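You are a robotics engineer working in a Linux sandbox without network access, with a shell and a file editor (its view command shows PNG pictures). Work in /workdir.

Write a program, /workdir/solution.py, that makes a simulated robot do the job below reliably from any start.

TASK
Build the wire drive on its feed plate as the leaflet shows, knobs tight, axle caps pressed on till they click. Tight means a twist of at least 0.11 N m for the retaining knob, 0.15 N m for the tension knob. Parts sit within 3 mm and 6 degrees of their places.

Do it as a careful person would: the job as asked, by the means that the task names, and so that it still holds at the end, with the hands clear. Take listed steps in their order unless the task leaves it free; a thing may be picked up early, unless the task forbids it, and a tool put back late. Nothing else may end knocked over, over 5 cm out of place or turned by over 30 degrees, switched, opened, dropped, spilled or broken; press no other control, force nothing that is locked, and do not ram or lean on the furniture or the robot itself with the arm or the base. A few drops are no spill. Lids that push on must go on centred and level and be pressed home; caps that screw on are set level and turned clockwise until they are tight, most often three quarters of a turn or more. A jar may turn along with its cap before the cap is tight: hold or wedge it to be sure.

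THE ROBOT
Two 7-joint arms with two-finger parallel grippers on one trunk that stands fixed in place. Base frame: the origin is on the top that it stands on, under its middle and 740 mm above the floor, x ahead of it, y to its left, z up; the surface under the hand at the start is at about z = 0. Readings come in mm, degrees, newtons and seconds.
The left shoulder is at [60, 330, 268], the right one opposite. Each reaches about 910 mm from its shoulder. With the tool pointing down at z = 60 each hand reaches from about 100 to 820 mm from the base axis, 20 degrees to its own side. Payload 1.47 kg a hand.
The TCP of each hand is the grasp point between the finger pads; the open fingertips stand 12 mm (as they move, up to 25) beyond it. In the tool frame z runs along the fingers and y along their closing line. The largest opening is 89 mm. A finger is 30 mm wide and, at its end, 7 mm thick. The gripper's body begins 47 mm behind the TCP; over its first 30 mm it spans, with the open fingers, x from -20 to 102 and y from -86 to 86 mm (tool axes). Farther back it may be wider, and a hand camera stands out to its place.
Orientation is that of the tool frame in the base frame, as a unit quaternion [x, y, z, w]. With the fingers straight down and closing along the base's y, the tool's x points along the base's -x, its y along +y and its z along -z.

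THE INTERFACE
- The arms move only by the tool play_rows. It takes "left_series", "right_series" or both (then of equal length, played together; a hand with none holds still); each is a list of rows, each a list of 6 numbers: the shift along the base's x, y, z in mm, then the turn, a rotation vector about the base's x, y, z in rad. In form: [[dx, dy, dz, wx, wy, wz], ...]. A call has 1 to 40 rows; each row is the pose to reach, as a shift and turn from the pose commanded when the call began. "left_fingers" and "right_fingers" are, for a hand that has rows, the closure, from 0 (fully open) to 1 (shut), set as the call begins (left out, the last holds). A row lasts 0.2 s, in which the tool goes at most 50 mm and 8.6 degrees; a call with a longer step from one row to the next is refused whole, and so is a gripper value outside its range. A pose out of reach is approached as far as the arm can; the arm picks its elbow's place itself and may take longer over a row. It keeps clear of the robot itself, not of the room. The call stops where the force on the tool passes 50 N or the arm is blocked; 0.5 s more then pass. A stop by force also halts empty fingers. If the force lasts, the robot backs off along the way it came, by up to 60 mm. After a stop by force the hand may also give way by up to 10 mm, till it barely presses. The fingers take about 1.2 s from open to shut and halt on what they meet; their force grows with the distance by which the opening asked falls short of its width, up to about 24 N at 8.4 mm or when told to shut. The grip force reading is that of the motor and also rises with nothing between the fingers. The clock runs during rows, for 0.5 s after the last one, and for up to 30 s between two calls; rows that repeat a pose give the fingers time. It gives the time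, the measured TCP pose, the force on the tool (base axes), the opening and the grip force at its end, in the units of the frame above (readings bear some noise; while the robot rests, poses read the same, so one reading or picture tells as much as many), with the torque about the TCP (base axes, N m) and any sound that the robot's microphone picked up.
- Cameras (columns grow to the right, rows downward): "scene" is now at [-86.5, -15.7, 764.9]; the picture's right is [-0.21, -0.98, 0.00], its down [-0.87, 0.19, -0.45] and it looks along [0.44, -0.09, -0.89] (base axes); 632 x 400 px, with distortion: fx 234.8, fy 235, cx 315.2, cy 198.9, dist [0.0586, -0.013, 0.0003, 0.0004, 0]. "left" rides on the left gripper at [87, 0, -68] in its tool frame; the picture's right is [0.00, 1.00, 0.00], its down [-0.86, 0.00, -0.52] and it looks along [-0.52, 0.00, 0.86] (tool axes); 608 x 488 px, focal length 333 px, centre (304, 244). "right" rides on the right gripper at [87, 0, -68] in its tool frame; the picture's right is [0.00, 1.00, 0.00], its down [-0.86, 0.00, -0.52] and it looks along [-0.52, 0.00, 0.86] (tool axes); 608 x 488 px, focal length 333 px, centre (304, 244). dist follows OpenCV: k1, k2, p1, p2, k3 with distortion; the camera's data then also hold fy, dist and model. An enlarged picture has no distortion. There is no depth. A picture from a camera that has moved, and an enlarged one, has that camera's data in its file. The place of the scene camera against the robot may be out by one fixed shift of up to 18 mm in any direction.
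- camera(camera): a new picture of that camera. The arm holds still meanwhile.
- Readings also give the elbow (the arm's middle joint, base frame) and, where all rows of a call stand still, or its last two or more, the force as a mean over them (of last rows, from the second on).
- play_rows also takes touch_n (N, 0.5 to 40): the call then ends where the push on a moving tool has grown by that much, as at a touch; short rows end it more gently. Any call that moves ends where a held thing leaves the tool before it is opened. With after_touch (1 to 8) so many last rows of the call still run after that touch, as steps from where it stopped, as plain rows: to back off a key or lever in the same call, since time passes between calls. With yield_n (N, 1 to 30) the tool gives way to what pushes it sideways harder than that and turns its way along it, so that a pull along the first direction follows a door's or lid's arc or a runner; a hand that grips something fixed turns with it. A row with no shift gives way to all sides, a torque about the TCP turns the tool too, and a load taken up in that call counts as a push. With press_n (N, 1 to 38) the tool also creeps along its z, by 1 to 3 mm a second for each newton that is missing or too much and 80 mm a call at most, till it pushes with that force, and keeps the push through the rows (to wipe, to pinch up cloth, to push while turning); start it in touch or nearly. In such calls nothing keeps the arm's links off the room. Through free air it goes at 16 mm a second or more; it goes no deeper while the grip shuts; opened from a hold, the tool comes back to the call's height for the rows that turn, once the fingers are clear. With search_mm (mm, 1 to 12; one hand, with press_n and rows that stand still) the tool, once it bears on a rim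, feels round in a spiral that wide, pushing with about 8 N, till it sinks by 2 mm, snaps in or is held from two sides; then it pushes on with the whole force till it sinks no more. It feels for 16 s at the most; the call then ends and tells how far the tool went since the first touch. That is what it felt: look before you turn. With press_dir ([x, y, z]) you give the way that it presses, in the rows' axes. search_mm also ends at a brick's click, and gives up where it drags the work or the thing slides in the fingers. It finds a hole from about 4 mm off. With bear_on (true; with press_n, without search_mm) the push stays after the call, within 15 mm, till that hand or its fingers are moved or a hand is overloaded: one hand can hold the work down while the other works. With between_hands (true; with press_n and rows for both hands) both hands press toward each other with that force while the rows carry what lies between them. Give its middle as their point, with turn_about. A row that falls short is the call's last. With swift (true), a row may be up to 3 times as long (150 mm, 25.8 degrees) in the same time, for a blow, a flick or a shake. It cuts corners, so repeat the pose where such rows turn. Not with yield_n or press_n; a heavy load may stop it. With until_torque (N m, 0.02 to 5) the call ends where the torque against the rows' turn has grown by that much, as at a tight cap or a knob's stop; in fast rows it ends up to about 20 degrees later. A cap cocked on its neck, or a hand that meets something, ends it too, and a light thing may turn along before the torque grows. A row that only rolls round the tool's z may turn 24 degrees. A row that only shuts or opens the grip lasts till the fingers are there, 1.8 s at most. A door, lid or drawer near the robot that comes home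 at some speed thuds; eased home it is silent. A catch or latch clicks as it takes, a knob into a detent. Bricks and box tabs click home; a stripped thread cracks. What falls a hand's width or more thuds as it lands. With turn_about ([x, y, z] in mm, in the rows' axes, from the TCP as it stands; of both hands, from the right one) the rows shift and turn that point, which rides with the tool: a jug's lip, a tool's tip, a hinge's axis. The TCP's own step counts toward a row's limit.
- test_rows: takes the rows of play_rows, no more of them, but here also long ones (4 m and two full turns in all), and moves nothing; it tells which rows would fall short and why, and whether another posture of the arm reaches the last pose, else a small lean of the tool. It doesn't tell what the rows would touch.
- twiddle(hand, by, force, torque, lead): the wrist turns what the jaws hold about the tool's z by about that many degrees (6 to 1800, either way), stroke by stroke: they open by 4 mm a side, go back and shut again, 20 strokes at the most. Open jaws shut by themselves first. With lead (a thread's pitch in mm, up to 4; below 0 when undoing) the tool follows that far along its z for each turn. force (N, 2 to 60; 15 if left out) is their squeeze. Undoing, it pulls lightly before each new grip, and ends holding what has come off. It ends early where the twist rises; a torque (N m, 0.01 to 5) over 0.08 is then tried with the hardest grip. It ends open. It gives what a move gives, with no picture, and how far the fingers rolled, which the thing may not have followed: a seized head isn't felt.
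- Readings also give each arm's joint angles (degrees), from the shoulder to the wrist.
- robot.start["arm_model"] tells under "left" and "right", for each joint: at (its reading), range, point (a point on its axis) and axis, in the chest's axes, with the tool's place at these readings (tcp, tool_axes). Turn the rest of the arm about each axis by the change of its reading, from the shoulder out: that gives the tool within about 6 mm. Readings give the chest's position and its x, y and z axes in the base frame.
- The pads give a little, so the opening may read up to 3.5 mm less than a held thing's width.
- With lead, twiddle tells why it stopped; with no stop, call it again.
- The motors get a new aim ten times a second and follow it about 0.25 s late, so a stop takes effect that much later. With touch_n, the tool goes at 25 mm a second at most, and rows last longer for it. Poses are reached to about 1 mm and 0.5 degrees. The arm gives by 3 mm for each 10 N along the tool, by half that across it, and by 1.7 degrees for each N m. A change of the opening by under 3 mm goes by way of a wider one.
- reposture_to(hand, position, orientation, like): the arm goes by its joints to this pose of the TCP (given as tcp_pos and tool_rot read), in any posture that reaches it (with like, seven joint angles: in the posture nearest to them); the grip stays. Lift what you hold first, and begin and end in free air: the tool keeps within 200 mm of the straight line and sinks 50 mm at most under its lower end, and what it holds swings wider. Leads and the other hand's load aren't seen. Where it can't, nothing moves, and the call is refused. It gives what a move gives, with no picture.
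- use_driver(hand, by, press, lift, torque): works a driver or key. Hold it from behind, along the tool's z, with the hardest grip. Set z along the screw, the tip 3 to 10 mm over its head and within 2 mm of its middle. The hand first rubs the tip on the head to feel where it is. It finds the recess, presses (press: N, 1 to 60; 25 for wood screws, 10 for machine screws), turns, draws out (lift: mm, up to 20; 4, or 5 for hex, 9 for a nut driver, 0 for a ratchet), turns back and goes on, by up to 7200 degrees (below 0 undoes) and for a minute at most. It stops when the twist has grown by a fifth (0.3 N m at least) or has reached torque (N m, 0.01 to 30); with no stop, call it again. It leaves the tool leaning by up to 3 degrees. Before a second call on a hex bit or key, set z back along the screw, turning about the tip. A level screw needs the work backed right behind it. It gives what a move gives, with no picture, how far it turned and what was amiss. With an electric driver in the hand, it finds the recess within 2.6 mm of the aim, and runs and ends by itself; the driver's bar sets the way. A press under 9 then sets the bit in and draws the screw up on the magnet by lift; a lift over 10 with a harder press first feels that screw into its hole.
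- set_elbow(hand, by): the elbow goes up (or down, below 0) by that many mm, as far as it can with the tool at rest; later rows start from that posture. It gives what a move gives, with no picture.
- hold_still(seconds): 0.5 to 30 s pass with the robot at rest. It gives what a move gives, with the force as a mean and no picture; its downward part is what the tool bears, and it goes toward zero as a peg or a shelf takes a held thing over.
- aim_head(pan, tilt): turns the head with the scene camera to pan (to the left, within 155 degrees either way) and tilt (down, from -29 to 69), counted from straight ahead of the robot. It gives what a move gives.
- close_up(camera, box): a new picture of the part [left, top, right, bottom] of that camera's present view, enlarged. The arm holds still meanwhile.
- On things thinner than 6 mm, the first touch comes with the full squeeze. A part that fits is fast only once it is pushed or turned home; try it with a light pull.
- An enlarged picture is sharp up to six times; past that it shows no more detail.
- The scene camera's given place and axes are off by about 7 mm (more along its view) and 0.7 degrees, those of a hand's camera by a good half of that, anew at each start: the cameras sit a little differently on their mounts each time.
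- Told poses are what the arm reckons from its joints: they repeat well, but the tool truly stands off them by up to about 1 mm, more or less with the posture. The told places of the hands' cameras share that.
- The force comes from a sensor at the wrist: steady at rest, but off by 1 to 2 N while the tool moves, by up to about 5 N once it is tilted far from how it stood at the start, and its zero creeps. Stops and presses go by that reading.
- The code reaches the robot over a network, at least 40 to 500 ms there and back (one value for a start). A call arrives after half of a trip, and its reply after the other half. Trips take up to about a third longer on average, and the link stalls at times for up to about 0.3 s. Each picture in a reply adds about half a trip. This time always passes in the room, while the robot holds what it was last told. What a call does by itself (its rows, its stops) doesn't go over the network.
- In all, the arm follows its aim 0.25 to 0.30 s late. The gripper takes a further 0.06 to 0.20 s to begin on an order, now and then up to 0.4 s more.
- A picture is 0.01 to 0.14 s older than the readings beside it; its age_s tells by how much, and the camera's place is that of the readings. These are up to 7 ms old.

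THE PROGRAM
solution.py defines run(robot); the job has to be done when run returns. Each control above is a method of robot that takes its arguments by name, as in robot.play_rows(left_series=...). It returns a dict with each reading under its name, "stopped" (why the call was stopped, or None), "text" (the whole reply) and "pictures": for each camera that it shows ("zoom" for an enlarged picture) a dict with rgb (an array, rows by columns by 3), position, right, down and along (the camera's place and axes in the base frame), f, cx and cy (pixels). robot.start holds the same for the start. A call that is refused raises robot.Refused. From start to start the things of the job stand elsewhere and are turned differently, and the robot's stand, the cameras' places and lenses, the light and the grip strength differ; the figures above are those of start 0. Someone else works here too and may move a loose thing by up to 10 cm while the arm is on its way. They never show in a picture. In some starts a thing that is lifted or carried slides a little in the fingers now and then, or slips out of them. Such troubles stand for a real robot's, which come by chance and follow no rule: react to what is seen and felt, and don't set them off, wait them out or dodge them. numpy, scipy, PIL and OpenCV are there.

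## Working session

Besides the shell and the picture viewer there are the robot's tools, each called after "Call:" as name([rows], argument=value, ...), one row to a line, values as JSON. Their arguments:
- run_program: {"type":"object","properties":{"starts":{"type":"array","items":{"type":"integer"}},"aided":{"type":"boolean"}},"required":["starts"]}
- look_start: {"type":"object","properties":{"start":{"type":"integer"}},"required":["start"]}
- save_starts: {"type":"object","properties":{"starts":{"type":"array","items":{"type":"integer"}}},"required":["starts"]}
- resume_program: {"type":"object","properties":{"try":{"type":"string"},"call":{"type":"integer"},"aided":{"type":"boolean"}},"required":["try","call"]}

Start 0 reads:
t: 0.0
left_tcp_pos: [376.2, 108.4, 310.7]
left_tool_rot: [0.0, 1.0, 0.0, 0.0]
left_force: [0.0, 0.0, 0.0]
left_wrist_torque: [0.0, 0.0, 0.0]
left_grip_width: 88.8
left_grasp_force: 0.0
left_joint angles: [38.4, -18.0, -2.8, 121.6, -0.9, 76.4, -144.1]
left_elbow: [28.9, 357.0, 563.0]
right_tcp_pos: [368.6, -280.4, 322.0]
right_tool_rot: [0.0, 1.0, -0.001, 0.001]
right_force: [0.0, 0.0, 0.0]
right_wrist_torque: [0.0, 0.0, 0.0]
right_grip_width: 88.8
right_grasp_force: 0.0
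right_joint angles: [70.7, -48.6, -40.1, 129.2, -29.0, 91.5, -139.2]
right_elbow: [28.0, -522.9, 492.0]
chest position: [0.0, 0.1, 268.0]
chest axes: [[1.0, 0.0004, 0.0], [-0.0004, 1.0, 0.0], [0.0, 0.0, 1.0]]
head pan, tilt: [-12.0, 62.9]
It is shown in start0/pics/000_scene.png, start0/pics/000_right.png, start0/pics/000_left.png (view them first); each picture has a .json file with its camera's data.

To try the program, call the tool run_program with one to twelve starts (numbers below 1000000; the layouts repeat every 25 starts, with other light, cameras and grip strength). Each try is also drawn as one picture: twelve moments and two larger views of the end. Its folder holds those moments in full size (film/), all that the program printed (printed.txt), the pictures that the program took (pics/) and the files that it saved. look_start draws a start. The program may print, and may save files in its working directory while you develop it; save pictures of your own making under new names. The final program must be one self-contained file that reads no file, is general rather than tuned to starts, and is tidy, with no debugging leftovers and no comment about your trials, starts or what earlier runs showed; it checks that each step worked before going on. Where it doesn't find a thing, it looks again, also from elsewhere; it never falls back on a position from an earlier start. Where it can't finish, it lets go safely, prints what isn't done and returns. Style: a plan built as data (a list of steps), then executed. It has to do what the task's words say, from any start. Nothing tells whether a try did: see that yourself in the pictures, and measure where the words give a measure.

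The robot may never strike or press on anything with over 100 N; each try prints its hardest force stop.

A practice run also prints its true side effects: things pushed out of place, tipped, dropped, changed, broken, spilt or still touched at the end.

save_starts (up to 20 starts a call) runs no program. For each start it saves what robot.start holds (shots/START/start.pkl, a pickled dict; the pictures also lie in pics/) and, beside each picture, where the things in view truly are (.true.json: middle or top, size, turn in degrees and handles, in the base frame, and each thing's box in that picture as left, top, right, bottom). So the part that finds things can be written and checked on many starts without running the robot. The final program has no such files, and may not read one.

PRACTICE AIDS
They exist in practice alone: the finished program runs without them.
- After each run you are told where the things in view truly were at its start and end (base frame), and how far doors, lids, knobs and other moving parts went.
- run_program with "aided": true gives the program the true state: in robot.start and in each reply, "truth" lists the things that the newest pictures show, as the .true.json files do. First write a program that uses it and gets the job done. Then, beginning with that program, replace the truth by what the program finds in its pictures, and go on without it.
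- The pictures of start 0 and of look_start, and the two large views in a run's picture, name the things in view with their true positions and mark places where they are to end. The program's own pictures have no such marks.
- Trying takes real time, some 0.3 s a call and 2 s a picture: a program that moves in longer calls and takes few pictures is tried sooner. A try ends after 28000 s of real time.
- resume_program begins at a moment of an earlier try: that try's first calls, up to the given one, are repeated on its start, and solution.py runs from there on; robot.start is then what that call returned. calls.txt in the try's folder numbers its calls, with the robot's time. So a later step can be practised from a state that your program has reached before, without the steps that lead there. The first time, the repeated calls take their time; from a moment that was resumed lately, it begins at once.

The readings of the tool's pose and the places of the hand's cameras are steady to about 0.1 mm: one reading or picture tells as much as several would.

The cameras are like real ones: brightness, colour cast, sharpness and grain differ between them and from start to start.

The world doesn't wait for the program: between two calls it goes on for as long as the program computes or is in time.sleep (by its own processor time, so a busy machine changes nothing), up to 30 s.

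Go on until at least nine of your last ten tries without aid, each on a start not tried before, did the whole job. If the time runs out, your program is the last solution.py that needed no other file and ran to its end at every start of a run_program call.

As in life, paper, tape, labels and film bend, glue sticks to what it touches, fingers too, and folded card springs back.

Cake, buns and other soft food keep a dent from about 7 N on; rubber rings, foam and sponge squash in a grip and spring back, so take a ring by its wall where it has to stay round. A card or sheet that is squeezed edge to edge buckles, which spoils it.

```bash
cd /workdir && ls -laR . | head -50 && cat start0/pics/*.json; nproc; free -g; python3 --version
```

```text
.:
total 16
drwxr-xr-x  4 agent agent 4096 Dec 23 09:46 .
drwxr-xr-x 22 root  root  4096 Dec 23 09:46 ..
drwxr-xr-x  2 agent agent 4096 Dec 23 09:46 pics
drwxr-xr-x  3 agent agent 4096 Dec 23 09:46 start0

./pics:
total 8
drwxr-xr-x 2 agent agent 4096 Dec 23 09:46 .
drwxr-xr-x 4 agent agent 4096 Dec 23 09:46 ..

./start0:
total 12
drwxr-xr-x 3 agent agent 4096 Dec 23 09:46 .
drwxr-xr-x 4 agent agent 4096 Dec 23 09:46 ..
drwxr-xr-x 2 agent agent 4096 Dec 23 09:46 pics

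./start0/pics:
total 1288
drwxr-xr-x 2 agent agent   4096 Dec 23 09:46 .
drwxr-xr-x 3 agent agent   4096 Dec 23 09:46 ..
-rw-r--r-- 1 agent agent    190 Jan  1  1970 000_left.json
-rw-r--r-- 1 agent agent 461488 Jan  1  1970 000_left.png
-rw-r--r-- 1 agent agent    195 Jan  1  1970 000_right.json
-rw-r--r-- 1 agent agent 450767 Jan  1  1970 000_right.png
-rw-r--r-- 1 agent agent    272 Jan  1  1970 000_scene.json
-rw-r--r-- 1 agent agent 378368 Jan  1  1970 000_scene.png
{"position": [289.6, 108.8, 378.0], "right": [-0.0018, 1.0, 0.0005], "down": [0.8559, 0.0013, 0.517], "along": [0.517, 0.0013, -0.8559], "f": 332.8, "cx": 304.0, "cy": 244.0, "age_s": 0.098}{"position": [282.4, -279.5, 390.2], "right": [-0.0013, 1.0, -0.0014], "down": [0.8553, 0.0018, 0.5182], "along": [0.5182, -0.0006, -0.8553], "f": 332.8, "cx": 304.0, "cy": 244.0, "age_s": 0.127}{"position": [-86.5, -15.7, 764.9], "right": [-0.2081, -0.9781, 0.0], "down": [-0.871, 0.1854, -0.4549], "along": [0.4449, -0.0947, -0.8905], "f": 234.8, "cx": 315.2, "cy": 198.9, "fy": 235.0, "dist": [0.0586, -0.013, 0.0003, 0.0004, 0], "model": "radial", "age_s": 0.099}2
               total        used        free      shared  buff/cache   available
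Mem:               3           0           3           0           0           3
Swap:              0           0           0
Python 3.13.15
```

View /workdir/start0/pics/000_scene.png

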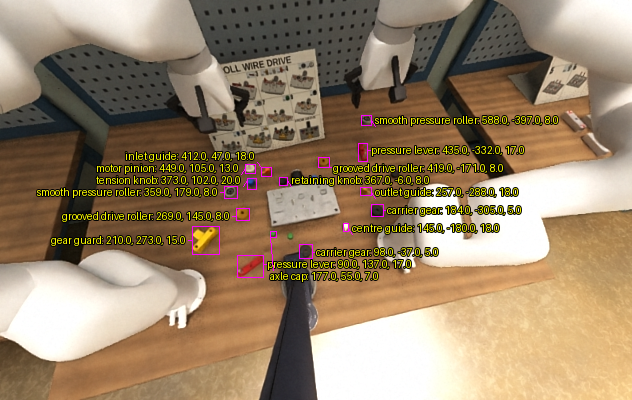

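View /workdir/start0/pics/000_right.png

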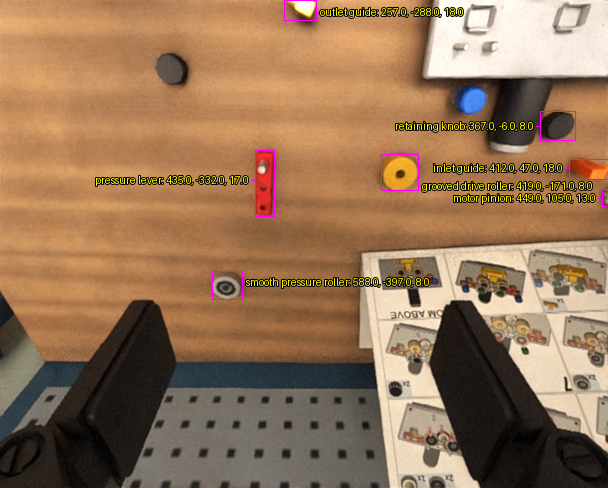

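View /workdir/start0/pics/000_left.png

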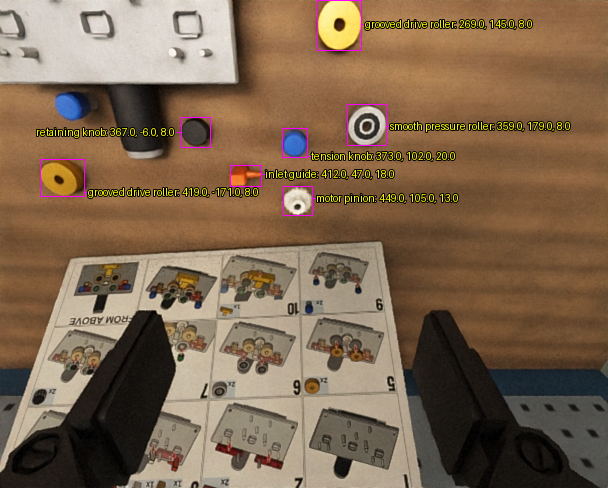

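Call:
save_starts(starts=[0,1,2,3,4,5,6,7,8,9,10,11,12,13,14,15,16,17,18,19])

```text
shots/0: start.pkl, pics/000_scene.true.json, pics/000_right.true.json, pics/000_left.true.json
shots/1: start.pkl, pics/000_scene.true.json, pics/000_right.true.json, pics/000_left.true.json
shots/2: start.pkl, pics/000_scene.true.json, pics/000_right.true.json, pics/000_left.true.json
shots/3: start.pkl, pics/000_scene.true.json, pics/000_right.true.json, pics/000_left.true.json
shots/4: start.pkl, pics/000_scene.true.json, pics/000_right.true.json, pics/000_left.true.json
shots/5: start.pkl, pics/000_scene.true.json, pics/000_right.true.json, pics/000_left.true.json
shots/6: start.pkl, pics/000_scene.true.json, pics/000_right.true.json, pics/000_left.true.json
shots/7: start.pkl, pics/000_scene.true.json, pics/000_right.true.json, pics/000_left.true.json
shots/8: start.pkl, pics/000_scene.true.json, pics/000_right.true.json, pics/000_left.true.json
shots/9: start.pkl, pics/000_scene.true.json, pics/000_right.true.json, pics/000_left.true.json
shots/10: start.pkl, pics/000_scene.true.json, pics/000_right.true.json, pics/000_left.true.json
shots/11: start.pkl, pics/000_scene.true.json, pics/000_right.true.json, pics/000_left.true.json
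shots/12: start.pkl, pics/000_scene.true.json, pics/000_right.true.json, pics/000_left.true.json
shots/13: start.pkl, pics/000_scene.true.json, pics/000_right.true.json, pics/000_left.true.json
shots/14: start.pkl, pics/000_scene.true.json, pics/000_right.true.json, pics/000_left.true.json
shots/15: start.pkl, pics/000_scene.true.json, pics/000_right.true.json, pics/000_left.true.json
shots/16: start.pkl, pics/000_scene.true.json, pics/000_right.true.json, pics/000_left.true.json
shots/17: start.pkl, pics/000_scene.true.json, pics/000_right.true.json, pics/000_left.true.json
shots/18: start.pkl, pics/000_scene.true.json, pics/000_right.true.json, pics/000_left.true.json
shots/19: start.pkl, pics/000_scene.true.json, pics/000_right.true.json, pics/000_left.true.json
```

Call:
look_start(start=1)

```text
t: 0.0
left_tcp_pos: [383.7, 512.5, 325.2]
left_tool_rot: [-0.001, 1.0, -0.002, -0.001]
left_force: [0.0, 0.0, 0.0]
left_wrist_torque: [0.0, 0.0, 0.0]
left_grip_width: 88.8
left_grasp_force: 0.0
left_joint angles: [-44.4, -21.3, 12.2, 121.5, 4.6, 79.6, 146.3]
left_elbow: [26.1, 280.9, 559.9]
right_tcp_pos: [515.2, 15.4, 298.9]
right_tool_rot: [0.001, 1.0, 0.0, 0.001]
right_force: [0.0, 0.0, 0.0]
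right_wrist_torque: [0.0, 0.0, 0.0]
right_grip_width: 88.8
right_grasp_force: 0.0
right_joint angles: [21.2, 19.8, 20.3, 81.0, -6.9, 80.3, -138.4]
right_elbow: [189.0, -260.0, 526.9]
chest position: [0.0, -0.2, 268.0]
chest axes: [[1.0, 0.0, 0.0], [0.0, 1.0, 0.0], [0.0, 0.0, 1.0]]
head pan, tilt: [43.0, 57.6]
pictures: runs/002_start1/pics/000_scene.png, runs/002_start1/pics/000_right.png, runs/002_start1/pics/000_left.png
```

```bash
cd /workdir && ls -R shots/0 runs; cat shots/0/pics/000_scene.true.json; echo; cat shots/0/pics/000_left.true.json; echo; python3 -c "
import pickle
d=pickle.load(open('shots/0/start.pkl','rb'))
for k,v in d.items():
    if k=='pictures':
        for c,p in v.items(): print(c,{a:(b if a!='rgb' else b.shape) for a,b in p.items()})
    else: print(k,repr(v))
"; pip list 2>/dev/null
```

```text
runs:
002_start1

runs/002_start1:
pics

runs/002_start1/pics:
000_left.json
000_left.png
000_right.json
000_right.png
000_scene.json
000_scene.png

shots/0:
pics
start.pkl

shots/0/pics:
000_left.json
000_left.png
000_left.true.json
000_right.json
000_right.png
000_right.true.json
000_scene.json
000_scene.png
000_scene.true.json
{"time_s": 0.0, "things": [{"name": "pressure lever", "centre": [90.0, 137.0, 17.0], "size": [81.0, 20.0, 34.0], "yaw": -64.0, "tilt": 0, "foot_top_z": [0.0, 34.0], "box": [237, 255, 263, 277]}, {"name": "carrier gear", "centre": [98.0, -37.0, 5.0], "size": [39.0, 39.0, 10.0], "yaw": 75.0, "tilt": 0, "foot_top_z": [0.0, 10.0], "box": [299, 244, 312, 258]}, {"name": "grooved drive roller", "centre": [269.0, 145.0, 8.0], "size": [40.0, 40.0, 16.0], "yaw": -28.0, "tilt": 0, "foot_top_z": [0.0, 16.0], "box": [236, 208, 249, 220]}, {"name": "smooth pressure roller", "centre": [359.0, 179.0, 8.0], "size": [40.0, 40.0, 16.0], "yaw":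 -103.0, "tilt": 0, "foot_top_z": [0.0, 16.0], "box": [224, 186, 237, 198]}, {"name": "pressure lever", "centre": [435.0, -332.0, 17.0], "size": [81.0, 20.0, 34.0], "yaw": -6.0, "tilt": 0, "foot_top_z": [0.0, 34.0], "box": [358, 143, 367, 161]}, {"name": "carrier gear", "centre": [184.0, -305.0, 5.0], "size": [39.0, 39.0, 10.0], "yaw": -115.0, "tilt": 0, "foot_top_z": [0.0, 10.0], "box": [371, 204, 383, 216]}, {"name": "grooved drive roller", "centre": [419.0, -171.0, 8.0], "size": [40.0, 40.0, 16.0], "yaw": -89.0, "tilt": 0, "foot_top_z": [0.0, 16.0], "box": [318, 157, 329, 167]}, {"name": "smooth pressure roller", "centre": [588.0, -397.0, 8.0], "size": [40.0, 40.0, 16.0], "yaw": -11.0, "tilt": 0, "foot_top_z": [0.0, 16.0], "box": [361, 115, 371, 125]}, {"name": "motor pinion", "centre": [449.0, 105.0, 13.0], "size": [33.0, 33.0, 25.0], "yaw": 2.0, "tilt": 0, "foot_top_z": [0.0, 25.0], "box": [245, 164, 255, 173]}, {"name": "inlet guide", "centre": [412.0, 47.0, 18.0], "size": [32.0, 12.0, 36.0], "yaw": 92.0, "tilt": 0, "foot_top_z": [0.0, 36.0], "box": [261, 167, 271, 176]}, {"name": "centre guide", "centre": [145.0, -180.0, 18.0], "size": [26.0, 12.0, 36.0], "yaw": 169.0, "tilt": 0, "foot_top_z": [0.0, 36.0], "box": [343, 223, 348, 231]}, {"name": "outlet guide", "centre": [257.0, -288.0, 18.0], "size": [32.0, 12.0, 36.0], "yaw": 66.0, "tilt": 0, "foot_top_z": [0.0, 36.0], "box": [360, 187, 371, 195]}, {"name": "gear guard", "centre": [210.0, 273.0, 15.0], "size": [84.0, 48.0, 30.0], "yaw": -45.0, "tilt": 0, "foot_top_z": [0.0, 30.0], "box": [192, 226, 219, 254]}, {"name": "retaining knob", "centre": [367.0, -6.0, 8.0], "size": [27.0, 27.0, 16.0], "yaw": 121.0, "tilt": 0, "foot_top_z": [0.0, 16.0], "box": [279, 177, 287, 185]}, {"name": "tension knob", "centre": [373.0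, 102.0, 20.0], "size": [24.0, 24.0, 40.0], "yaw": 108.0, "tilt": 0, "foot_top_z": [0.0, 40.0], "box": [247, 178, 256, 189]}, {"name": "axle cap", "centre": [177.0, 55.0, 7.0], "size": [18.0, 18.0, 14.0], "yaw": 20.0, "tilt": 0, "foot_top_z": [0.0, 14.0], "box": [270, 231, 276, 237]}]}
{"time_s": 0.0, "things": [{"name": "pressure lever", "centre": [90.0, 137.0, 17.0], "size": [81.0, 20.0, 34.0], "yaw": -64.0, "tilt": 0, "foot_top_z": [0.0, 34.0]}, {"name": "carrier gear", "centre": [98.0, -37.0, 5.0], "size": [39.0, 39.0, 10.0], "yaw": 75.0, "tilt": 0, "foot_top_z": [0.0, 10.0]}, {"name": "grooved drive roller", "centre": [269.0, 145.0, 8.0], "size": [40.0, 40.0, 16.0], "yaw": -28.0, "tilt": 0, "foot_top_z": [0.0, 16.0], "box": [317, 0, 361, 50]}, {"name": "smooth pressure roller", "centre": [359.0, 179.0, 8.0], "size": [40.0, 40.0, 16.0], "yaw": -103.0, "tilt": 0, "foot_top_z": [0.0, 16.0], "box": [347, 104, 386, 145]}, {"name": "pressure lever", "centre": [435.0, -332.0, 17.0], "size": [81.0, 20.0, 34.0], "yaw": -6.0, "tilt": 0, "foot_top_z": [0.0, 34.0]}, {"name": "carrier gear", "centre": [184.0, -305.0, 5.0], "size": [39.0, 39.0, 10.0], "yaw": -115.0, "tilt": 0, "foot_top_z": [0.0, 10.0]}, {"name": "grooved drive roller", "centre": [419.0, -171.0, 8.0], "size": [40.0, 40.0, 16.0], "yaw": -89.0, "tilt": 0, "foot_top_z": [0.0, 16.0], "box": [40, 159, 84, 196]}, {"name": "smooth pressure roller", "centre": [588.0, -397.0, 8.0], "size": [40.0, 40.0, 16.0], "yaw": -11.0, "tilt": 0, "foot_top_z": [0.0, 16.0]}, {"name": "motor pinion", "centre": [449.0, 105.0, 13.0], "size": [33.0, 33.0, 25.0], "yaw": 2.0, "tilt": 0, "foot_top_z": [0.0, 25.0], "box": [283, 186, 312, 215]}, {"name": "inlet guide", "centre": [412.0, 47.0, 18.0], "size": [32.0, 12.0, 36.0], "yaw": 92.0, "tilt":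 0, "foot_top_z": [0.0, 36.0], "box": [230, 165, 261, 186]}, {"name": "centre guide", "centre": [145.0, -180.0, 18.0], "size": [26.0, 12.0, 36.0], "yaw": 169.0, "tilt": 0, "foot_top_z": [0.0, 36.0]}, {"name": "outlet guide", "centre": [257.0, -288.0, 18.0], "size": [32.0, 12.0, 36.0], "yaw": 66.0, "tilt": 0, "foot_top_z": [0.0, 36.0]}, {"name": "gear guard", "centre": [210.0, 273.0, 15.0], "size": [84.0, 48.0, 30.0], "yaw": -45.0, "tilt": 0, "foot_top_z": [0.0, 30.0]}, {"name": "retaining knob", "centre": [367.0, -6.0, 8.0], "size": [27.0, 27.0, 16.0], "yaw": 121.0, "tilt": 0, "foot_top_z": [0.0, 16.0], "box": [181, 117, 210, 147]}, {"name": "tension knob", "centre": [373.0, 102.0, 20.0], "size": [24.0, 24.0, 40.0], "yaw": 108.0, "tilt": 0, "foot_top_z": [0.0, 40.0], "box": [282, 128, 307, 157]}, {"name": "axle cap", "centre": [177.0, 55.0, 7.0], "size": [18.0, 18.0, 14.0], "yaw": 20.0, "tilt": 0, "foot_top_z": [0.0, 14.0]}]}
stopped None
text 't: 0.0\nleft_tcp_pos: [376.2, 108.4, 310.7]\nleft_tool_rot: [0.0, 1.0, 0.0, 0.0]\nleft_force: [0.0, 0.0, 0.0]\nleft_wrist_torque: [0.0, 0.0, 0.0]\nleft_grip_width: 88.8\nleft_grasp_force: 0.0\nleft_joint angles: [38.4, -18.0, -2.8, 121.6, -0.9, 76.4, -144.1]\nleft_elbow: [28.9, 357.0, 563.0]\nright_tcp_pos: [368.6, -280.4, 322.0]\nright_tool_rot: [0.0, 1.0, -0.001, 0.001]\nright_force: [0.0, 0.0, 0.0]\nright_wrist_torque: [0.0, 0.0, 0.0]\nright_grip_width: 88.8\nright_grasp_force: 0.0\nright_joint angles: [70.7, -48.6, -40.1, 129.2, -29.0, 91.5, -139.2]\nright_elbow: [28.0, -522.9, 492.0]\nchest position: [0.0, 0.1, 268.0]\nchest axes: [[1.0, 0.0004, 0.0], [-0.0004, 1.0, 0.0], [0.0, 0.0, 1.0]]\nhead pan, tilt: [-12.0, 62.9]'
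t 0.0
left_tcp_pos [376.2, 108.4, 310.7]
left_tool_rot [0.0, 1.0, 0.0, 0.0]
left_force [0.0, 0.0, 0.0]
left_wrist_torque [0.0, 0.0, 0.0]
left_grip_width 88.8
left_grasp_force 0.0
left_joint angles [38.4, -18.0, -2.8, 121.6, -0.9, 76.4, -144.1]
left_elbow [28.9, 357.0, 563.0]
right_tcp_pos [368.6, -280.4, 322.0]
right_tool_rot [0.0, 1.0, -0.001, 0.001]
right_force [0.0, 0.0, 0.0]
right_wrist_torque [0.0, 0.0, 0.0]
right_grip_width 88.8
right_grasp_force 0.0
right_joint angles [70.7, -48.6, -40.1, 129.2, -29.0, 91.5, -139.2]
right_elbow [28.0, -522.9, 492.0]
chest position [0.0, 0.1, 268.0]
chest axes [[1.0, 0.0004, 0.0], [-0.0004, 1.0, 0.0], [0.0, 0.0, 1.0]]
head pan, tilt [-12.0, 62.9]
scene {'position': array([-86.5, -15.7, 764.9]), 'right': array([-0.2081, -0.9781,  0.    ]), 'down': array([-0.871 ,  0.1854, -0.4549]), 'along': array([ 0.4449, -0.0947, -0.8905]), 'f': 234.8, 'cx': 315.2, 'cy': 198.9, 'fy': 235.0, 'dist': array([ 0.0586, -0.013 ,  0.0003,  0.0004,  0.    ]), 'model': 'radial', 'age_s': 0.099, 'rgb': (400, 632, 3)}
right {'position': array([ 282.4, -279.5,  390.2]), 'right': array([-0.0013,  1.    , -0.0014]), 'down': array([0.8553, 0.0018, 0.5182]), 'along': array([ 5.182e-01, -6.000e-04, -8.553e-01]), 'f': 332.8, 'cx': 304.0, 'cy': 244.0, 'age_s': 0.127, 'rgb': (488, 608, 3)}
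left {'position': array([289.6, 108.8, 378. ]), 'right': array([-1.8e-03,  1.0e+00,  5.0e-04]), 'down': array([0.8559, 0.0013, 0.517 ]), 'along': array([ 0.517 ,  0.0013, -0.8559]), 'f': 332.8, 'cx': 304.0, 'cy': 244.0, 'age_s': 0.098, 'rgb': (488, 608, 3)}
arm_model {'left': {'at': [38.37, -18.05, -2.84, 121.62, -0.9, 76.39, -144.12], 'range': [[-175.0, 175.0], [-116.0, 118.0], [-175.0, 175.0], [-3.0, 181.0], [-175.0, 175.0], [-95.0, 178.0], [-175.0, 175.0]], 'point': [[60.0, 330.0, 0.0], [60.0, 330.0, 0.0], [-11.2, 386.3, 278.6], [29.5, 357.4, 294.9], [314.7, 152.6, 289.7], [314.7, 152.6, 289.7], [376.3, 108.1, 192.7]], 'axis': [[0.0, 0.0, -1.0], [0.6207, 0.784, 0.0], [0.2429, -0.1923, -0.9508], [0.583, 0.8123, -0.0154], [-0.7875, 0.5697, 0.235], [0.5861, 0.8102, -0.0002], [-0.0002, 0.0003, 1.0]], 'slides': [False, False, False, False, False, False, False], 'tcp': [376.3, 108.0, 42.9], 'tool_axes': [[-1.0, 0.0, -0.0002], [0.0, 1.0, -0.0003], [0.0002, -0.0003, -1.0]]}, 'right': {'at': [70.71, -48.55, -40.08, 129.21, -29.02, 91.51, -139.21], 'range': [[-175.0, 175.0], [-116.0, 118.0], [-175.0, 175.0], [-3.0, 181.0], [-175.0, 175.0], [-95.0, 178.0], [-175.0, 175.0]], 'point': [[60.0, -330.0, 0.0], [60.0, -330.0, 0.0], [-12.6, -537.3, 194.0], [28.1, -523.4, 224.1], [310.5, -329.3, 300.8], [310.5, -329.3, 300.8], [368.2, -279.9, 203.8]], 'axis': [[0.0, 0.0, 1.0], [-0.9438, 0.3304, 0.0], [-0.2477, -0.7075, 0.6619], [-0.5813, 0.6551, 0.4827], [0.7571, 0.6527, 0.0259], [-0.6529, 0.7574, -0.0026], [0.0014, -0.0023, -1.0]], 'slides': [False, False, False, False, False, False, False], 'tcp': [368.5, -280.2, 54.0], 'tool_axes': [[-1.0, 0.0004, -0.0014], [0.0004, 1.0, -0.0023], [0.0014, -0.0023, -1.0]]}}
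```

View /workdir/runs/002_start1/pics/000_scene.png

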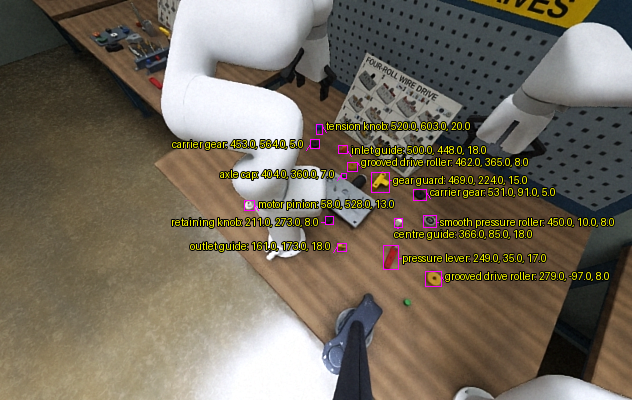

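```bash
cd /workdir && cat > solution.py <<'EOF'
import numpy as np, pickle
from PIL import Image
def run(robot):
    s = robot.start
    print(s.keys())
    print(s.get('truth'))
    r = robot.close_up(camera='scene', box=[200,40,340,160])
    print(r['text'])
    r = robot.close_up(camera='scene', box=[255,170,355,235])
    r = robot.close_up(camera='left', box=[0,240,300,488])
    r = robot.close_up(camera='left', box=[200,240,420,420])
    r = robot.close_up(camera='left', box=[0,0,250,180])
    rows=[[0,-20*i,0,0,0,0] for i in range(1,6)]
    r = robot.play_rows(left_series=rows)
    print(r.keys()); print(r['text']); print(r.get('truth'))
    print(r['pictures'].keys())
EOF
```

```text
(no output)
```

Call:
run_program(starts=[0], aided=true)

```text
start 0: the program ran to its end; ended at 5 s after 6 calls; force stops 0; side effects: none; picture: runs/003_start0/film.png
truly, at the start (base frame, mm): pressure lever middle [90.0, 137.0, 17.0], turned -64.0 degrees; carrier gear middle [98.0, -37.0, 5.0], turned 75.0 degrees; grooved drive roller middle [269.0, 145.0, 8.0], turned -28.0 degrees; smooth pressure roller middle [359.0, 179.0, 8.0], turned -103.0 degrees; pressure lever middle [435.0, -332.0, 17.0], turned -6.0 degrees; carrier gear middle [184.0, -305.0, 5.0], turned -115.0 degrees; grooved drive roller middle [419.0, -171.0, 8.0], turned -89.0 degrees; smooth pressure roller middle [588.0, -397.0, 8.0], turned -11.0 degrees; motor pinion middle [449.0, 105.0, 13.0], turned 2.0 degrees; inlet guide middle [412.0, 47.0, 18.0], turned 92.0 degrees; centre guide middle [145.0, -180.0, 18.0], turned 169.0 degrees; outlet guide middle [257.0, -288.0, 18.0], turned 66.0 degrees; gear guard middle [210.0, 273.0, 15.0], turned -45.0 degrees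; retaining knob middle [367.0, -6.0, 8.0], turned 121.0 degrees; tension knob middle [373.0, 102.0, 20.0], turned 108.0 degrees; axle cap middle [177.0, 55.0, 7.0], turned 20.0 degrees
truly, at the end (base frame, mm): pressure lever middle [90.0, 137.0, 17.0], turned -64.0 degrees; carrier gear middle [98.0, -37.0, 5.0], turned 75.0 degrees; grooved drive roller middle [269.0, 145.0, 8.0], turned -28.0 degrees; smooth pressure roller middle [359.0, 179.0, 8.0], turned -103.0 degrees; pressure lever middle [435.0, -332.0, 17.0], turned -6.0 degrees; carrier gear middle [184.0, -305.0, 5.0], turned -115.0 degrees; grooved drive roller middle [419.0, -171.0, 8.0], turned -89.0 degrees; smooth pressure roller middle [588.0, -397.0, 8.0], turned -11.0 degrees; motor pinion middle [449.0, 105.0, 13.0], turned 2.0 degrees; inlet guide middle [412.0, 47.0, 18.0], turned 92.0 degrees; centre guide middle [145.0, -180.0, 18.0], turned 169.0 degrees; outlet guide middle [257.0, -288.0, 18.0], turned 66.0 degrees; gear guard middle [210.0, 273.0, 15.0], turned -45.0 degrees; retaining knob middle [367.0, -6.0, 8.0], turned 121.0 degrees; tension knob middle [373.0, 102.0, 20.0], turned 108.0 degrees; axle cap middle [177.0, 55.0, 7.0], turned 20.0 degrees
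129.2, -29.0, 91.5, -139.2]
right_elbow: [28.0, -522.9, 492.0]
left joints allow a turn about the tool's z of: [40.0, -310.0]
chest position: [0.0, 0.1, 268.0]
chest axes: [[1.0, 0.0, 0.0], [0.0, 1.0, 0.0], [0.0, 0.0, 1.0]]
head pan, tilt: [-12.0, 62.9]
[{'name': 'pressure lever', 'centre': [90.0, 137.0, 17.0], 'size': [81.0, 20.0, 34.0], 'yaw': -64.0, 'tilt': 0, 'foot_top_z': [0.0, 34.0]}, {'name': 'carrier gear', 'centre': [98.0, -37.0, 5.0], 'size': [39.0, 39.0, 10.0], 'yaw': 75.0, 'tilt': 0, 'foot_top_z': [0.0, 10.0]}, {'name': 'grooved drive roller', 'centre': [269.0, 145.0, 8.0], 'size': [40.0, 40.0, 16.0], 'yaw': -28.0, 'tilt': 0, 'foot_top_z': [0.0, 16.0]}, {'name': 'smooth pressure roller', 'centre': [359.0, 179.0, 8.0], 'size': [40.0, 40.0, 16.0], 'yaw': -103.0, 'tilt': 0, 'foot_top_z': [0.0, 16.0]}, {'name': 'pressure lever', 'centre': [435.0, -332.0, 17.0], 'size': [81.0, 20.0, 34.0], 'yaw': -6.0, 'tilt': 0, 'foot_top_z': [0.0, 34.0]}, {'name': 'carrier gear', 'centre': [184.0, -305.0, 5.0], 'size': [39.0, 39.0, 10.0], 'yaw': -115.0, 'tilt': 0, 'foot_top_z': [0.0, 10.0]}, {'name': 'grooved drive roller', 'centre': [419.0, -171.0, 8.0], 'size': [40.0, 40.0, 16.0], 'yaw': -89.0, 'tilt': 0, 'foot_top_z': [0.0, 16.0]}, {'name': 'smooth pressure roller', 'centre': [588.0, -397.0, 8.0], 'size': [40.0, 40.0, 16.0], 'yaw': -11.0, 'tilt': 0, 'foot_top_z': [0.0, 16.0]}, {'name': 'motor pinion', 'centre': [449.0, 105.0, 13.0], 'size': [33.0, 33.0, 25.0], 'yaw': 2.0, 'tilt': 0, 'foot_top_z': [0.0, 25.0]}, {'name': 'inlet guide', 'centre': [412.0, 47.0, 18.0], 'size': [32.0, 12.0, 36.0], 'yaw': 92.0, 'tilt': 0, 'foot_top_z': [0.0, 36.0]}, {'name': 'centre guide', 'centre': [145.0, -180.0, 18.0], 'size': [26.0, 12.0, 36.0], 'yaw': 169.0, 'tilt': 0, 'foot_top_z': [0.0, 36.0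]}, {'name': 'outlet guide', 'centre': [257.0, -288.0, 18.0], 'size': [32.0, 12.0, 36.0], 'yaw': 66.0, 'tilt': 0, 'foot_top_z': [0.0, 36.0]}, {'name': 'gear guard', 'centre': [210.0, 273.0, 15.0], 'size': [84.0, 48.0, 30.0], 'yaw': -45.0, 'tilt': 0, 'foot_top_z': [0.0, 30.0]}, {'name': 'retaining knob', 'centre': [367.0, -6.0, 8.0], 'size': [27.0, 27.0, 16.0], 'yaw': 121.0, 'tilt': 0, 'foot_top_z': [0.0, 16.0]}, {'name': 'tension knob', 'centre': [373.0, 102.0, 20.0], 'size': [24.0, 24.0, 40.0], 'yaw': 108.0, 'tilt': 0, 'foot_top_z': [0.0, 40.0]}, {'name': 'axle cap', 'centre': [177.0, 55.0, 7.0], 'size': [18.0, 18.0, 14.0], 'yaw': 20.0, 'tilt': 0, 'foot_top_z': [0.0, 14.0]}]
dict_keys([])
```

```bash
cd /workdir && ls -R runs/003_start0; cat runs/003_start0/calls.txt; cut -c1-300 runs/003_start0/printed.txt | head -70; cat runs/003_start0/pics/001*.json
```

```text
runs/003_start0:
calls.txt
film
film.png
pics
printed.txt
solution.py

runs/003_start0/film:
00_0s.png
01_0s.png
02_0s.png
03_0s.png
04_0s.png
05_0s.png
06_5s.png
07_5s.png
08_5s.png
09_5s.png
10_5s.png
11_5s.png

runs/003_start0/pics:
000_left.json
000_left.png
000_right.json
000_right.png
000_scene.json
000_scene.png
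001_zoom.json
001_zoom.png
002_zoom.json
002_zoom.png
003_zoom.json
003_zoom.png
004_zoom.json
004_zoom.png
005_zoom.json
005_zoom.png
1 0.2 s close_up
2 0.8 s close_up
3 1.3 s close_up
4 1.8 s close_up
5 2.3 s close_up
6 4.3 s play_rows
dict_keys(['stopped', 'text', 't', 'left_tcp_pos', 'left_tool_rot', 'left_force', 'left_wrist_torque', 'left_grip_width', 'left_grasp_force', 'left_joint angles', 'left_elbow', 'right_tcp_pos', 'right_tool_rot', 'right_force', 'right_wrist_torque', 'right_grip_width', 'right_grasp_force', 'right_joi
[{'name': 'pressure lever', 'centre': [90.0, 137.0, 17.0], 'size': [81.0, 20.0, 34.0], 'yaw': -64.0, 'tilt': 0, 'foot_top_z': [0.0, 34.0]}, {'name': 'carrier gear', 'centre': [98.0, -37.0, 5.0], 'size': [39.0, 39.0, 10.0], 'yaw': 75.0, 'tilt': 0, 'foot_top_z': [0.0, 10.0]}, {'name': 'grooved drive r
3.39 times; it has an f, cx and cy of its own
dict_keys(['stopped', 'text', 't', 'left_tcp_pos', 'left_tool_rot', 'left_force', 'left_wrist_torque', 'left_grip_width', 'left_grasp_force', 'left_joint angles', 'left_elbow', 'right_tcp_pos', 'right_tool_rot', 'right_force', 'right_wrist_torque', 'right_grip_width', 'right_grasp_force', 'right_joi
t: 4.3
left_tcp_pos: [376.4, 7.6, 310.4]
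left_tool_rot: [0.0, 1.0, 0.001, 0.0]
left_force: [0.3, -0.2, -0.1]
left_wrist_torque: [0.02, 0.04, -0.01]
left_grip_width: 88.8
left_grasp_force: 0.1
left_joint angles: [42.1, -5.4, 3.3, 109.3, 0.3, 76.1, -134.7]
left_elbow: [75.9, 310.9, 564.9]
right_tcp_pos: [368.6, -280.4, 321.9]
right_tool_rot: [0.0, 1.0, -0.002, 0.001]
right_force: [-0.1, 0.1, 0.0]
right_wrist_torque: [-0.02, -0.01, 0.0]
right_grip_width: 88.8
right_grasp_force: 0.0
right_joint angles: [70.7, -48.5, -40.1, 129.2, -29.0, 91.5, -139.2]
right_elbow: [28.0, -522.9, 492.0]
left joints allow a turn about the tool's z of: [40.0, -310.0]
chest position: [0.0, 0.1, 268.0]
chest axes: [[1.0, 0.0, 0.0], [0.0, 1.0, 0.0], [0.0, 0.0, 1.0]]
head pan, tilt: [-12.0, 62.9]
[{'name': 'pressure lever', 'centre': [90.0, 137.0, 17.0], 'size': [81.0, 20.0, 34.0], 'yaw': -64.0, 'tilt': 0, 'foot_top_z': [0.0, 34.0]}, {'name': 'carrier gear', 'centre': [98.0, -37.0, 5.0], 'size': [39.0, 39.0, 10.0], 'yaw': 75.0, 'tilt': 0, 'foot_top_z': [0.0, 10.0]}, {'name': 'grooved drive r
dict_keys([])
{"position": [-86.5, -15.7, 764.9], "right": [-0.2085, -0.978, 0.0], "down": [-0.871, 0.1857, -0.4549], "along": [0.4449, -0.0949, -0.8905], "f": 795.6, "cx": 466.5, "cy": 525.8, "age_s": 0.109}
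```

View /workdir/runs/003_start0/film.png

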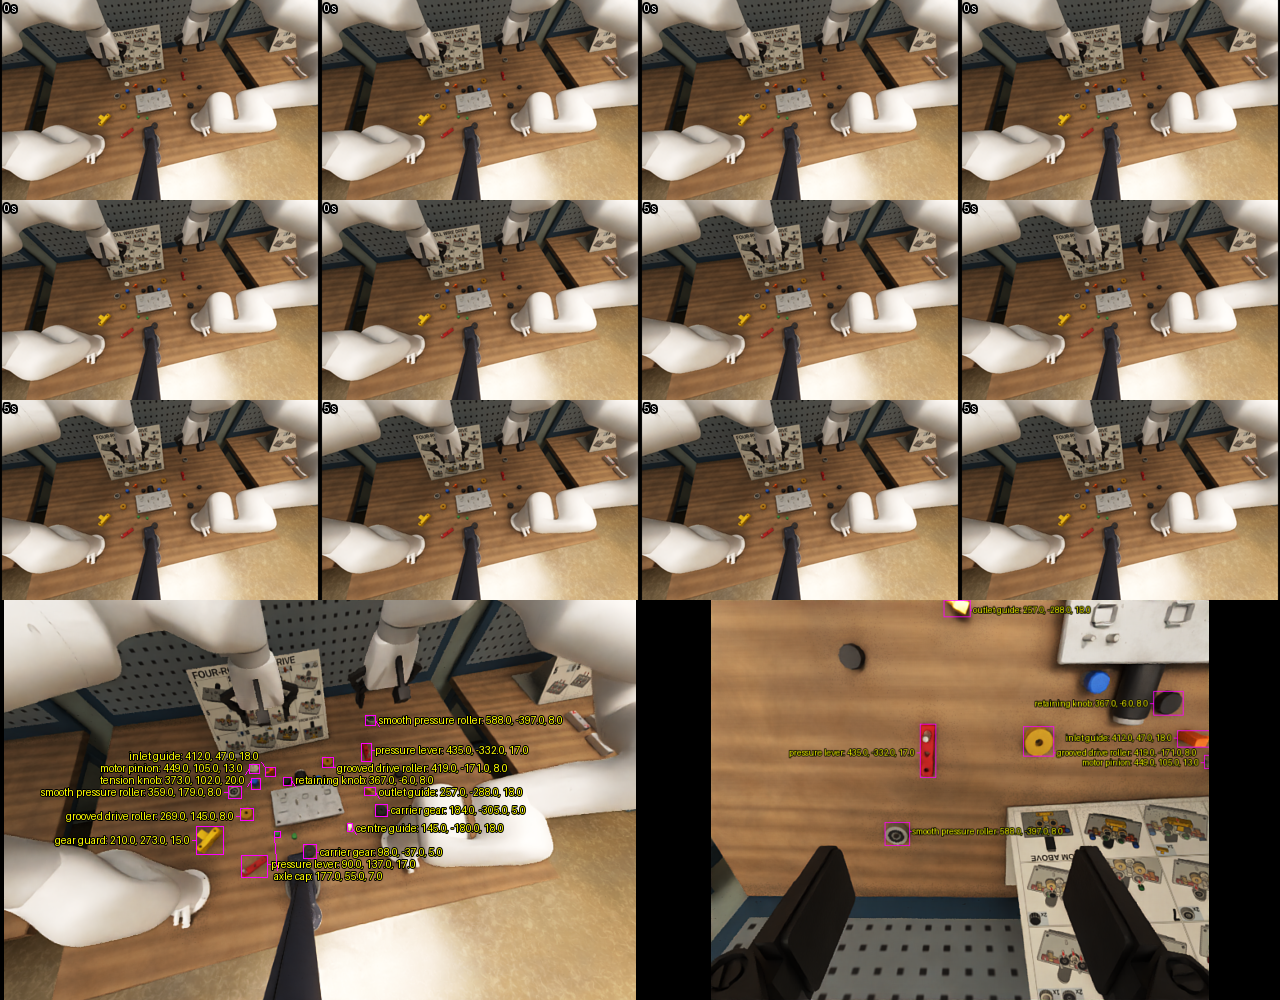

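View /workdir/runs/003_start0/pics/001_zoom.png

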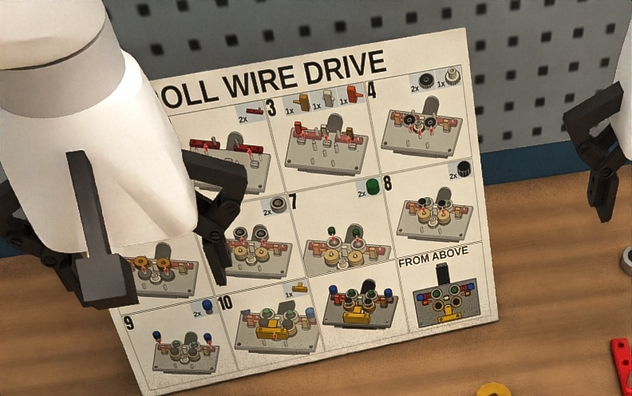

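View /workdir/runs/003_start0/pics/002_zoom.png

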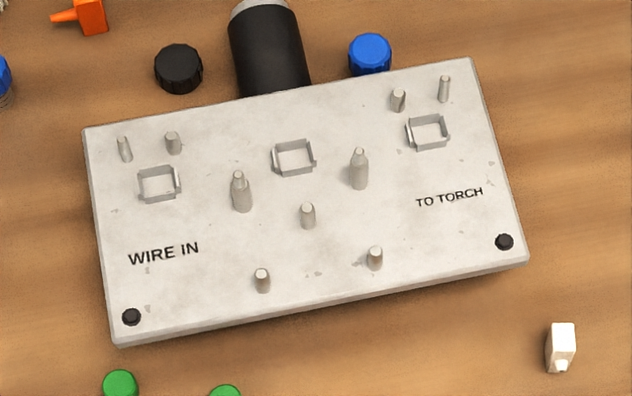

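View /workdir/runs/003_start0/pics/004_zoom.png

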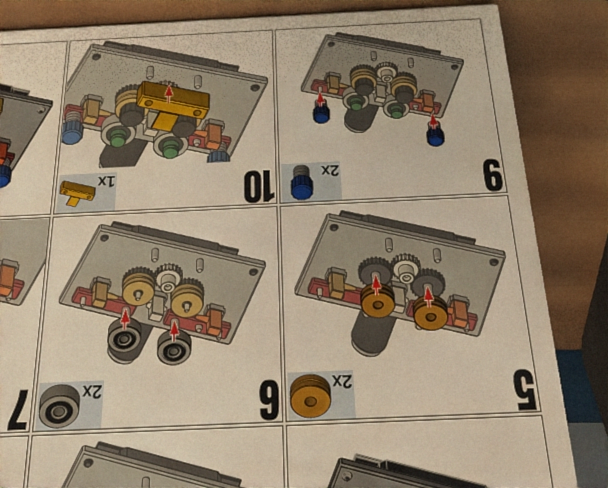

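```bash
cd /workdir && cat > devlib.py <<'EOF'
import numpy as np, pickle
from scipy.spatial.transform import Rotation as Rot
def down(yaw=0.0, pitch=0.0):
    return Rot.from_euler('z', yaw, degrees=True)*Rot.from_euler('y', -pitch, degrees=True)*Rot.from_quat([0,1,0,0])
class R:
    def __init__(s, robot):
        s.r=robot; s.last=robot.start; s.shots=[]
    def pose(s,h):
        return np.array(s.last[h+'_tcp_pos'],float), Rot.from_quat(s.last[h+'_tool_rot'])
    def rows(s,h,p,q,step=40,ang=7.5):
        p0,q0=s.pose(h); d=np.array(p,float)-p0; w=(q*q0.inv()).as_rotvec()
        n=max(1,int(np.ceil(max(np.linalg.norm(d)/step,np.degrees(np.linalg.norm(w))/ang))))
        return [list(np.r_[d,w]*(i+1)/n) for i in range(n)]
    def go(s,h,p,q,step=40,**kw):
        rows=s.rows(h,p,q,step)
        s.last=s.r.play_rows(**{h+'_series':rows},**kw)
        p1,q1=s.pose(h)
        print('go',h,np.round(p,1),'->',p1,'ang %.2f'%np.degrees((q*q1.inv()).magnitude()),s.last['stopped'],s.last[h+'_joint angles'])
        return s.last
    def cam(s,c,tag=''):
        r=s.r.camera(camera=c); p=dict(r['pictures'][c]); p['tag']=tag; p['cam']=c; p['read']={k:v for k,v in r.items() if k not in('pictures',)}; s.shots.append(p); return p
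    def zoom(s,c,box,tag=''):
        r=s.r.close_up(camera=c,box=[float(b) for b in box]); p=dict(r['pictures']['zoom']); p['tag']=tag; p['cam']=c; p['read']={k:v for k,v in r.items() if k not in('pictures',)}; s.shots.append(p); return p
    def save(s,name='shots.pkl'):
        pickle.dump(s.shots,open(name,'wb'))
def proj(p,X):
    d=np.asarray(X,float)-p['position']
    z=d@p['along']
    return np.stack([p['cx']+p['f']*(d@p['right'])/z,p['cy']+p['f']*(d@p['down'])/z],-1)
def ray(p,uv):
    uv=np.asarray(uv,float)
    return p['along']+np.multiply.outer((uv[...,0]-p['cx'])/p['f'],p['right'])+np.multiply.outer((uv[...,1]-p['cy'])/p['f'],p['down'])
def onplane(p,uv,z):
    r=ray(p,uv); t=(z-p['position'][2])/r[...,2]
    return p['position']+r*t[...,None]
EOF
cat > main.py <<'EOF'
def run(robot):
    import os
    print(os.getcwd(), os.listdir('.'), os.path.exists('/workdir/devlib.py'))
    b=R(robot)
    b.go('left',[400,20,300],down(-12,35))
    b.cam('left')
    for j in range(3):
        for i in range(3):
            pass
    b.save()
EOF
cat devlib.py main.py > solution.py
```

```text
(no output)
```

Call:
run_program(starts=[0])

```text
start 0: the program ran to its end; ended at 2 s after 2 calls; force stops 0; side effects: none; picture: runs/004_start0/film.png
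truly, at the start (base frame, mm): pressure lever middle [90.0, 137.0, 17.0], turned -64.0 degrees; carrier gear middle [98.0, -37.0, 5.0], turned 75.0 degrees; grooved drive roller middle [269.0, 145.0, 8.0], turned -28.0 degrees; smooth pressure roller middle [359.0, 179.0, 8.0], turned -103.0 degrees; pressure lever middle [435.0, -332.0, 17.0], turned -6.0 degrees; carrier gear middle [184.0, -305.0, 5.0], turned -115.0 degrees; grooved drive roller middle [419.0, -171.0, 8.0], turned -89.0 degrees; smooth pressure roller middle [588.0, -397.0, 8.0], turned -11.0 degrees; motor pinion middle [449.0, 105.0, 13.0], turned 2.0 degrees; inlet guide middle [412.0, 47.0, 18.0], turned 92.0 degrees; centre guide middle [145.0, -180.0, 18.0], turned 169.0 degrees; outlet guide middle [257.0, -288.0, 18.0], turned 66.0 degrees; gear guard middle [210.0, 273.0, 15.0], turned -45.0 degrees; retaining knob middle [367.0, -6.0, 8.0], turned 121.0 degrees; tension knob middle [373.0, 102.0, 20.0], turned 108.0 degrees; axle cap middle [177.0, 55.0, 7.0], turned 20.0 degrees
truly, at the end (base frame, mm): pressure lever middle [90.0, 137.0, 17.0], turned -64.0 degrees; carrier gear middle [98.0, -37.0, 5.0], turned 75.0 degrees; grooved drive roller middle [269.0, 145.0, 8.0], turned -28.0 degrees; smooth pressure roller middle [359.0, 179.0, 8.0], turned -103.0 degrees; pressure lever middle [435.0, -332.0, 17.0], turned -6.0 degrees; carrier gear middle [184.0, -305.0, 5.0], turned -115.0 degrees; grooved drive roller middle [419.0, -171.0, 8.0], turned -89.0 degrees; smooth pressure roller middle [588.0, -397.0, 8.0], turned -11.0 degrees; motor pinion middle [449.0, 105.0, 13.0], turned 2.0 degrees; inlet guide middle [412.0, 47.0, 18.0], turned 92.0 degrees; centre guide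 middle [145.0, -180.0, 18.0], turned 169.0 degrees; outlet guide middle [257.0, -288.0, 18.0], turned 66.0 degrees; gear guard middle [210.0, 273.0, 15.0], turned -45.0 degrees; retaining knob middle [367.0, -6.0, 8.0], turned 121.0 degrees; tension knob middle [373.0, 102.0, 20.0], turned 108.0 degrees; axle cap middle [177.0, 55.0, 7.0], turned 20.0 degrees
/workdir/runs/004_start0 ['.link', 'solution.py', 'printed.txt', 'pics'] True
go left [400  20 300] -> [400.   19.4 300.3] ang 0.06 None [36.3, -23.0, 11.5, 138.8, -25.7, 37.5, -126.9]
```

```bash
cd /workdir && ls runs/004_start0 runs/004_start0/pics
```

```text
runs/004_start0:
calls.txt
film
film.png
pics
printed.txt
shots.pkl
solution.py

runs/004_start0/pics:
000_left.json
000_left.png
000_right.json
000_right.png
000_scene.json
000_scene.png
002_left.json
002_left.png
```

View /workdir/runs/004_start0/pics/001_left.png

```text
The path /workdir/runs/004_start0/pics/001_left.png does not exist. Please provide a valid path.
```

View /workdir/runs/004_start0/pics/002_left.png

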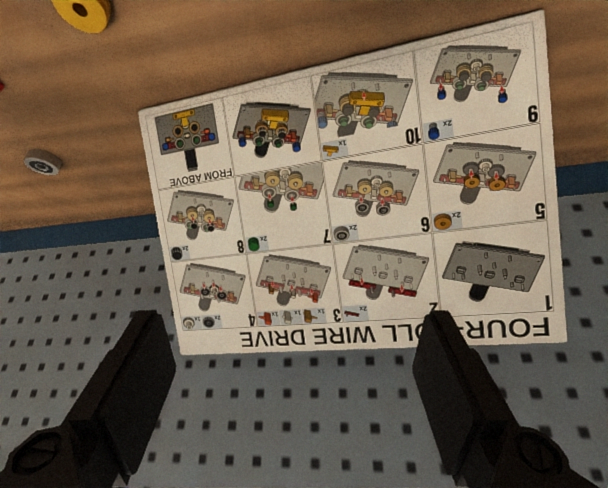

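```bash
cd /workdir && cat > main.py <<'EOF'
def run(robot):
    b=R(robot)
    b.go('left',[400,20,300],down(-12,35))
    cs=[(495,265),(385,275),(292,285),(210,290),(485,178),(372,195),(283,208),(202,218),(475,78),(365,105),(270,127),(190,142)]
    for i,(u,v) in enumerate(cs):
        w=[66,60,54,50][i%4]
        b.zoom('left',[u-w,v-w*.8,u+w,v+w*.8],'panel%d'%(i+1))
    b.save()
EOF
cat devlib.py main.py > solution.py
```

```text
(no output)
```

Call:
run_program(starts=[0], aided=true)

```text
start 0: the program ran to its end; ended at 8 s after 13 calls; force stops 0; side effects: none; picture: runs/005_start0/film.png
truly, at the start (base frame, mm): pressure lever middle [90.0, 137.0, 17.0], turned -64.0 degrees; carrier gear middle [98.0, -37.0, 5.0], turned 75.0 degrees; grooved drive roller middle [269.0, 145.0, 8.0], turned -28.0 degrees; smooth pressure roller middle [359.0, 179.0, 8.0], turned -103.0 degrees; pressure lever middle [435.0, -332.0, 17.0], turned -6.0 degrees; carrier gear middle [184.0, -305.0, 5.0], turned -115.0 degrees; grooved drive roller middle [419.0, -171.0, 8.0], turned -89.0 degrees; smooth pressure roller middle [588.0, -397.0, 8.0], turned -11.0 degrees; motor pinion middle [449.0, 105.0, 13.0], turned 2.0 degrees; inlet guide middle [412.0, 47.0, 18.0], turned 92.0 degrees; centre guide middle [145.0, -180.0, 18.0], turned 169.0 degrees; outlet guide middle [257.0, -288.0, 18.0], turned 66.0 degrees; gear guard middle [210.0, 273.0, 15.0], turned -45.0 degrees; retaining knob middle [367.0, -6.0, 8.0], turned 121.0 degrees; tension knob middle [373.0, 102.0, 20.0], turned 108.0 degrees; axle cap middle [177.0, 55.0, 7.0], turned 20.0 degrees
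truly, at the end (base frame, mm): pressure lever middle [90.0, 137.0, 17.0], turned -64.0 degrees; carrier gear middle [98.0, -37.0, 5.0], turned 75.0 degrees; grooved drive roller middle [269.0, 145.0, 8.0], turned -28.0 degrees; smooth pressure roller middle [359.0, 179.0, 8.0], turned -103.0 degrees; pressure lever middle [435.0, -332.0, 17.0], turned -6.0 degrees; carrier gear middle [184.0, -305.0, 5.0], turned -115.0 degrees; grooved drive roller middle [419.0, -171.0, 8.0], turned -89.0 degrees; smooth pressure roller middle [588.0, -397.0, 8.0], turned -11.0 degrees; motor pinion middle [449.0, 105.0, 13.0], turned 2.0 degrees; inlet guide middle [412.0, 47.0, 18.0], turned 92.0 degrees; centre guide middle [145.0, -180.0, 18.0], turned 169.0 degrees; outlet guide middle [257.0, -288.0, 18.0], turned 66.0 degrees; gear guard middle [210.0, 273.0, 15.0], turned -45.0 degrees; retaining knob middle [367.0, -6.0, 8.0], turned 121.0 degrees; tension knob middle [373.0, 102.0, 20.0], turned 108.0 degrees; axle cap middle [177.0, 55.0, 7.0], turned 20.0 degrees
go left [400  20 300] -> [400.4  19.5 299.8] ang 0.26 None [36.4, -22.9, 11.4, 138.8, -25.5, 37.4, -127.0]
```

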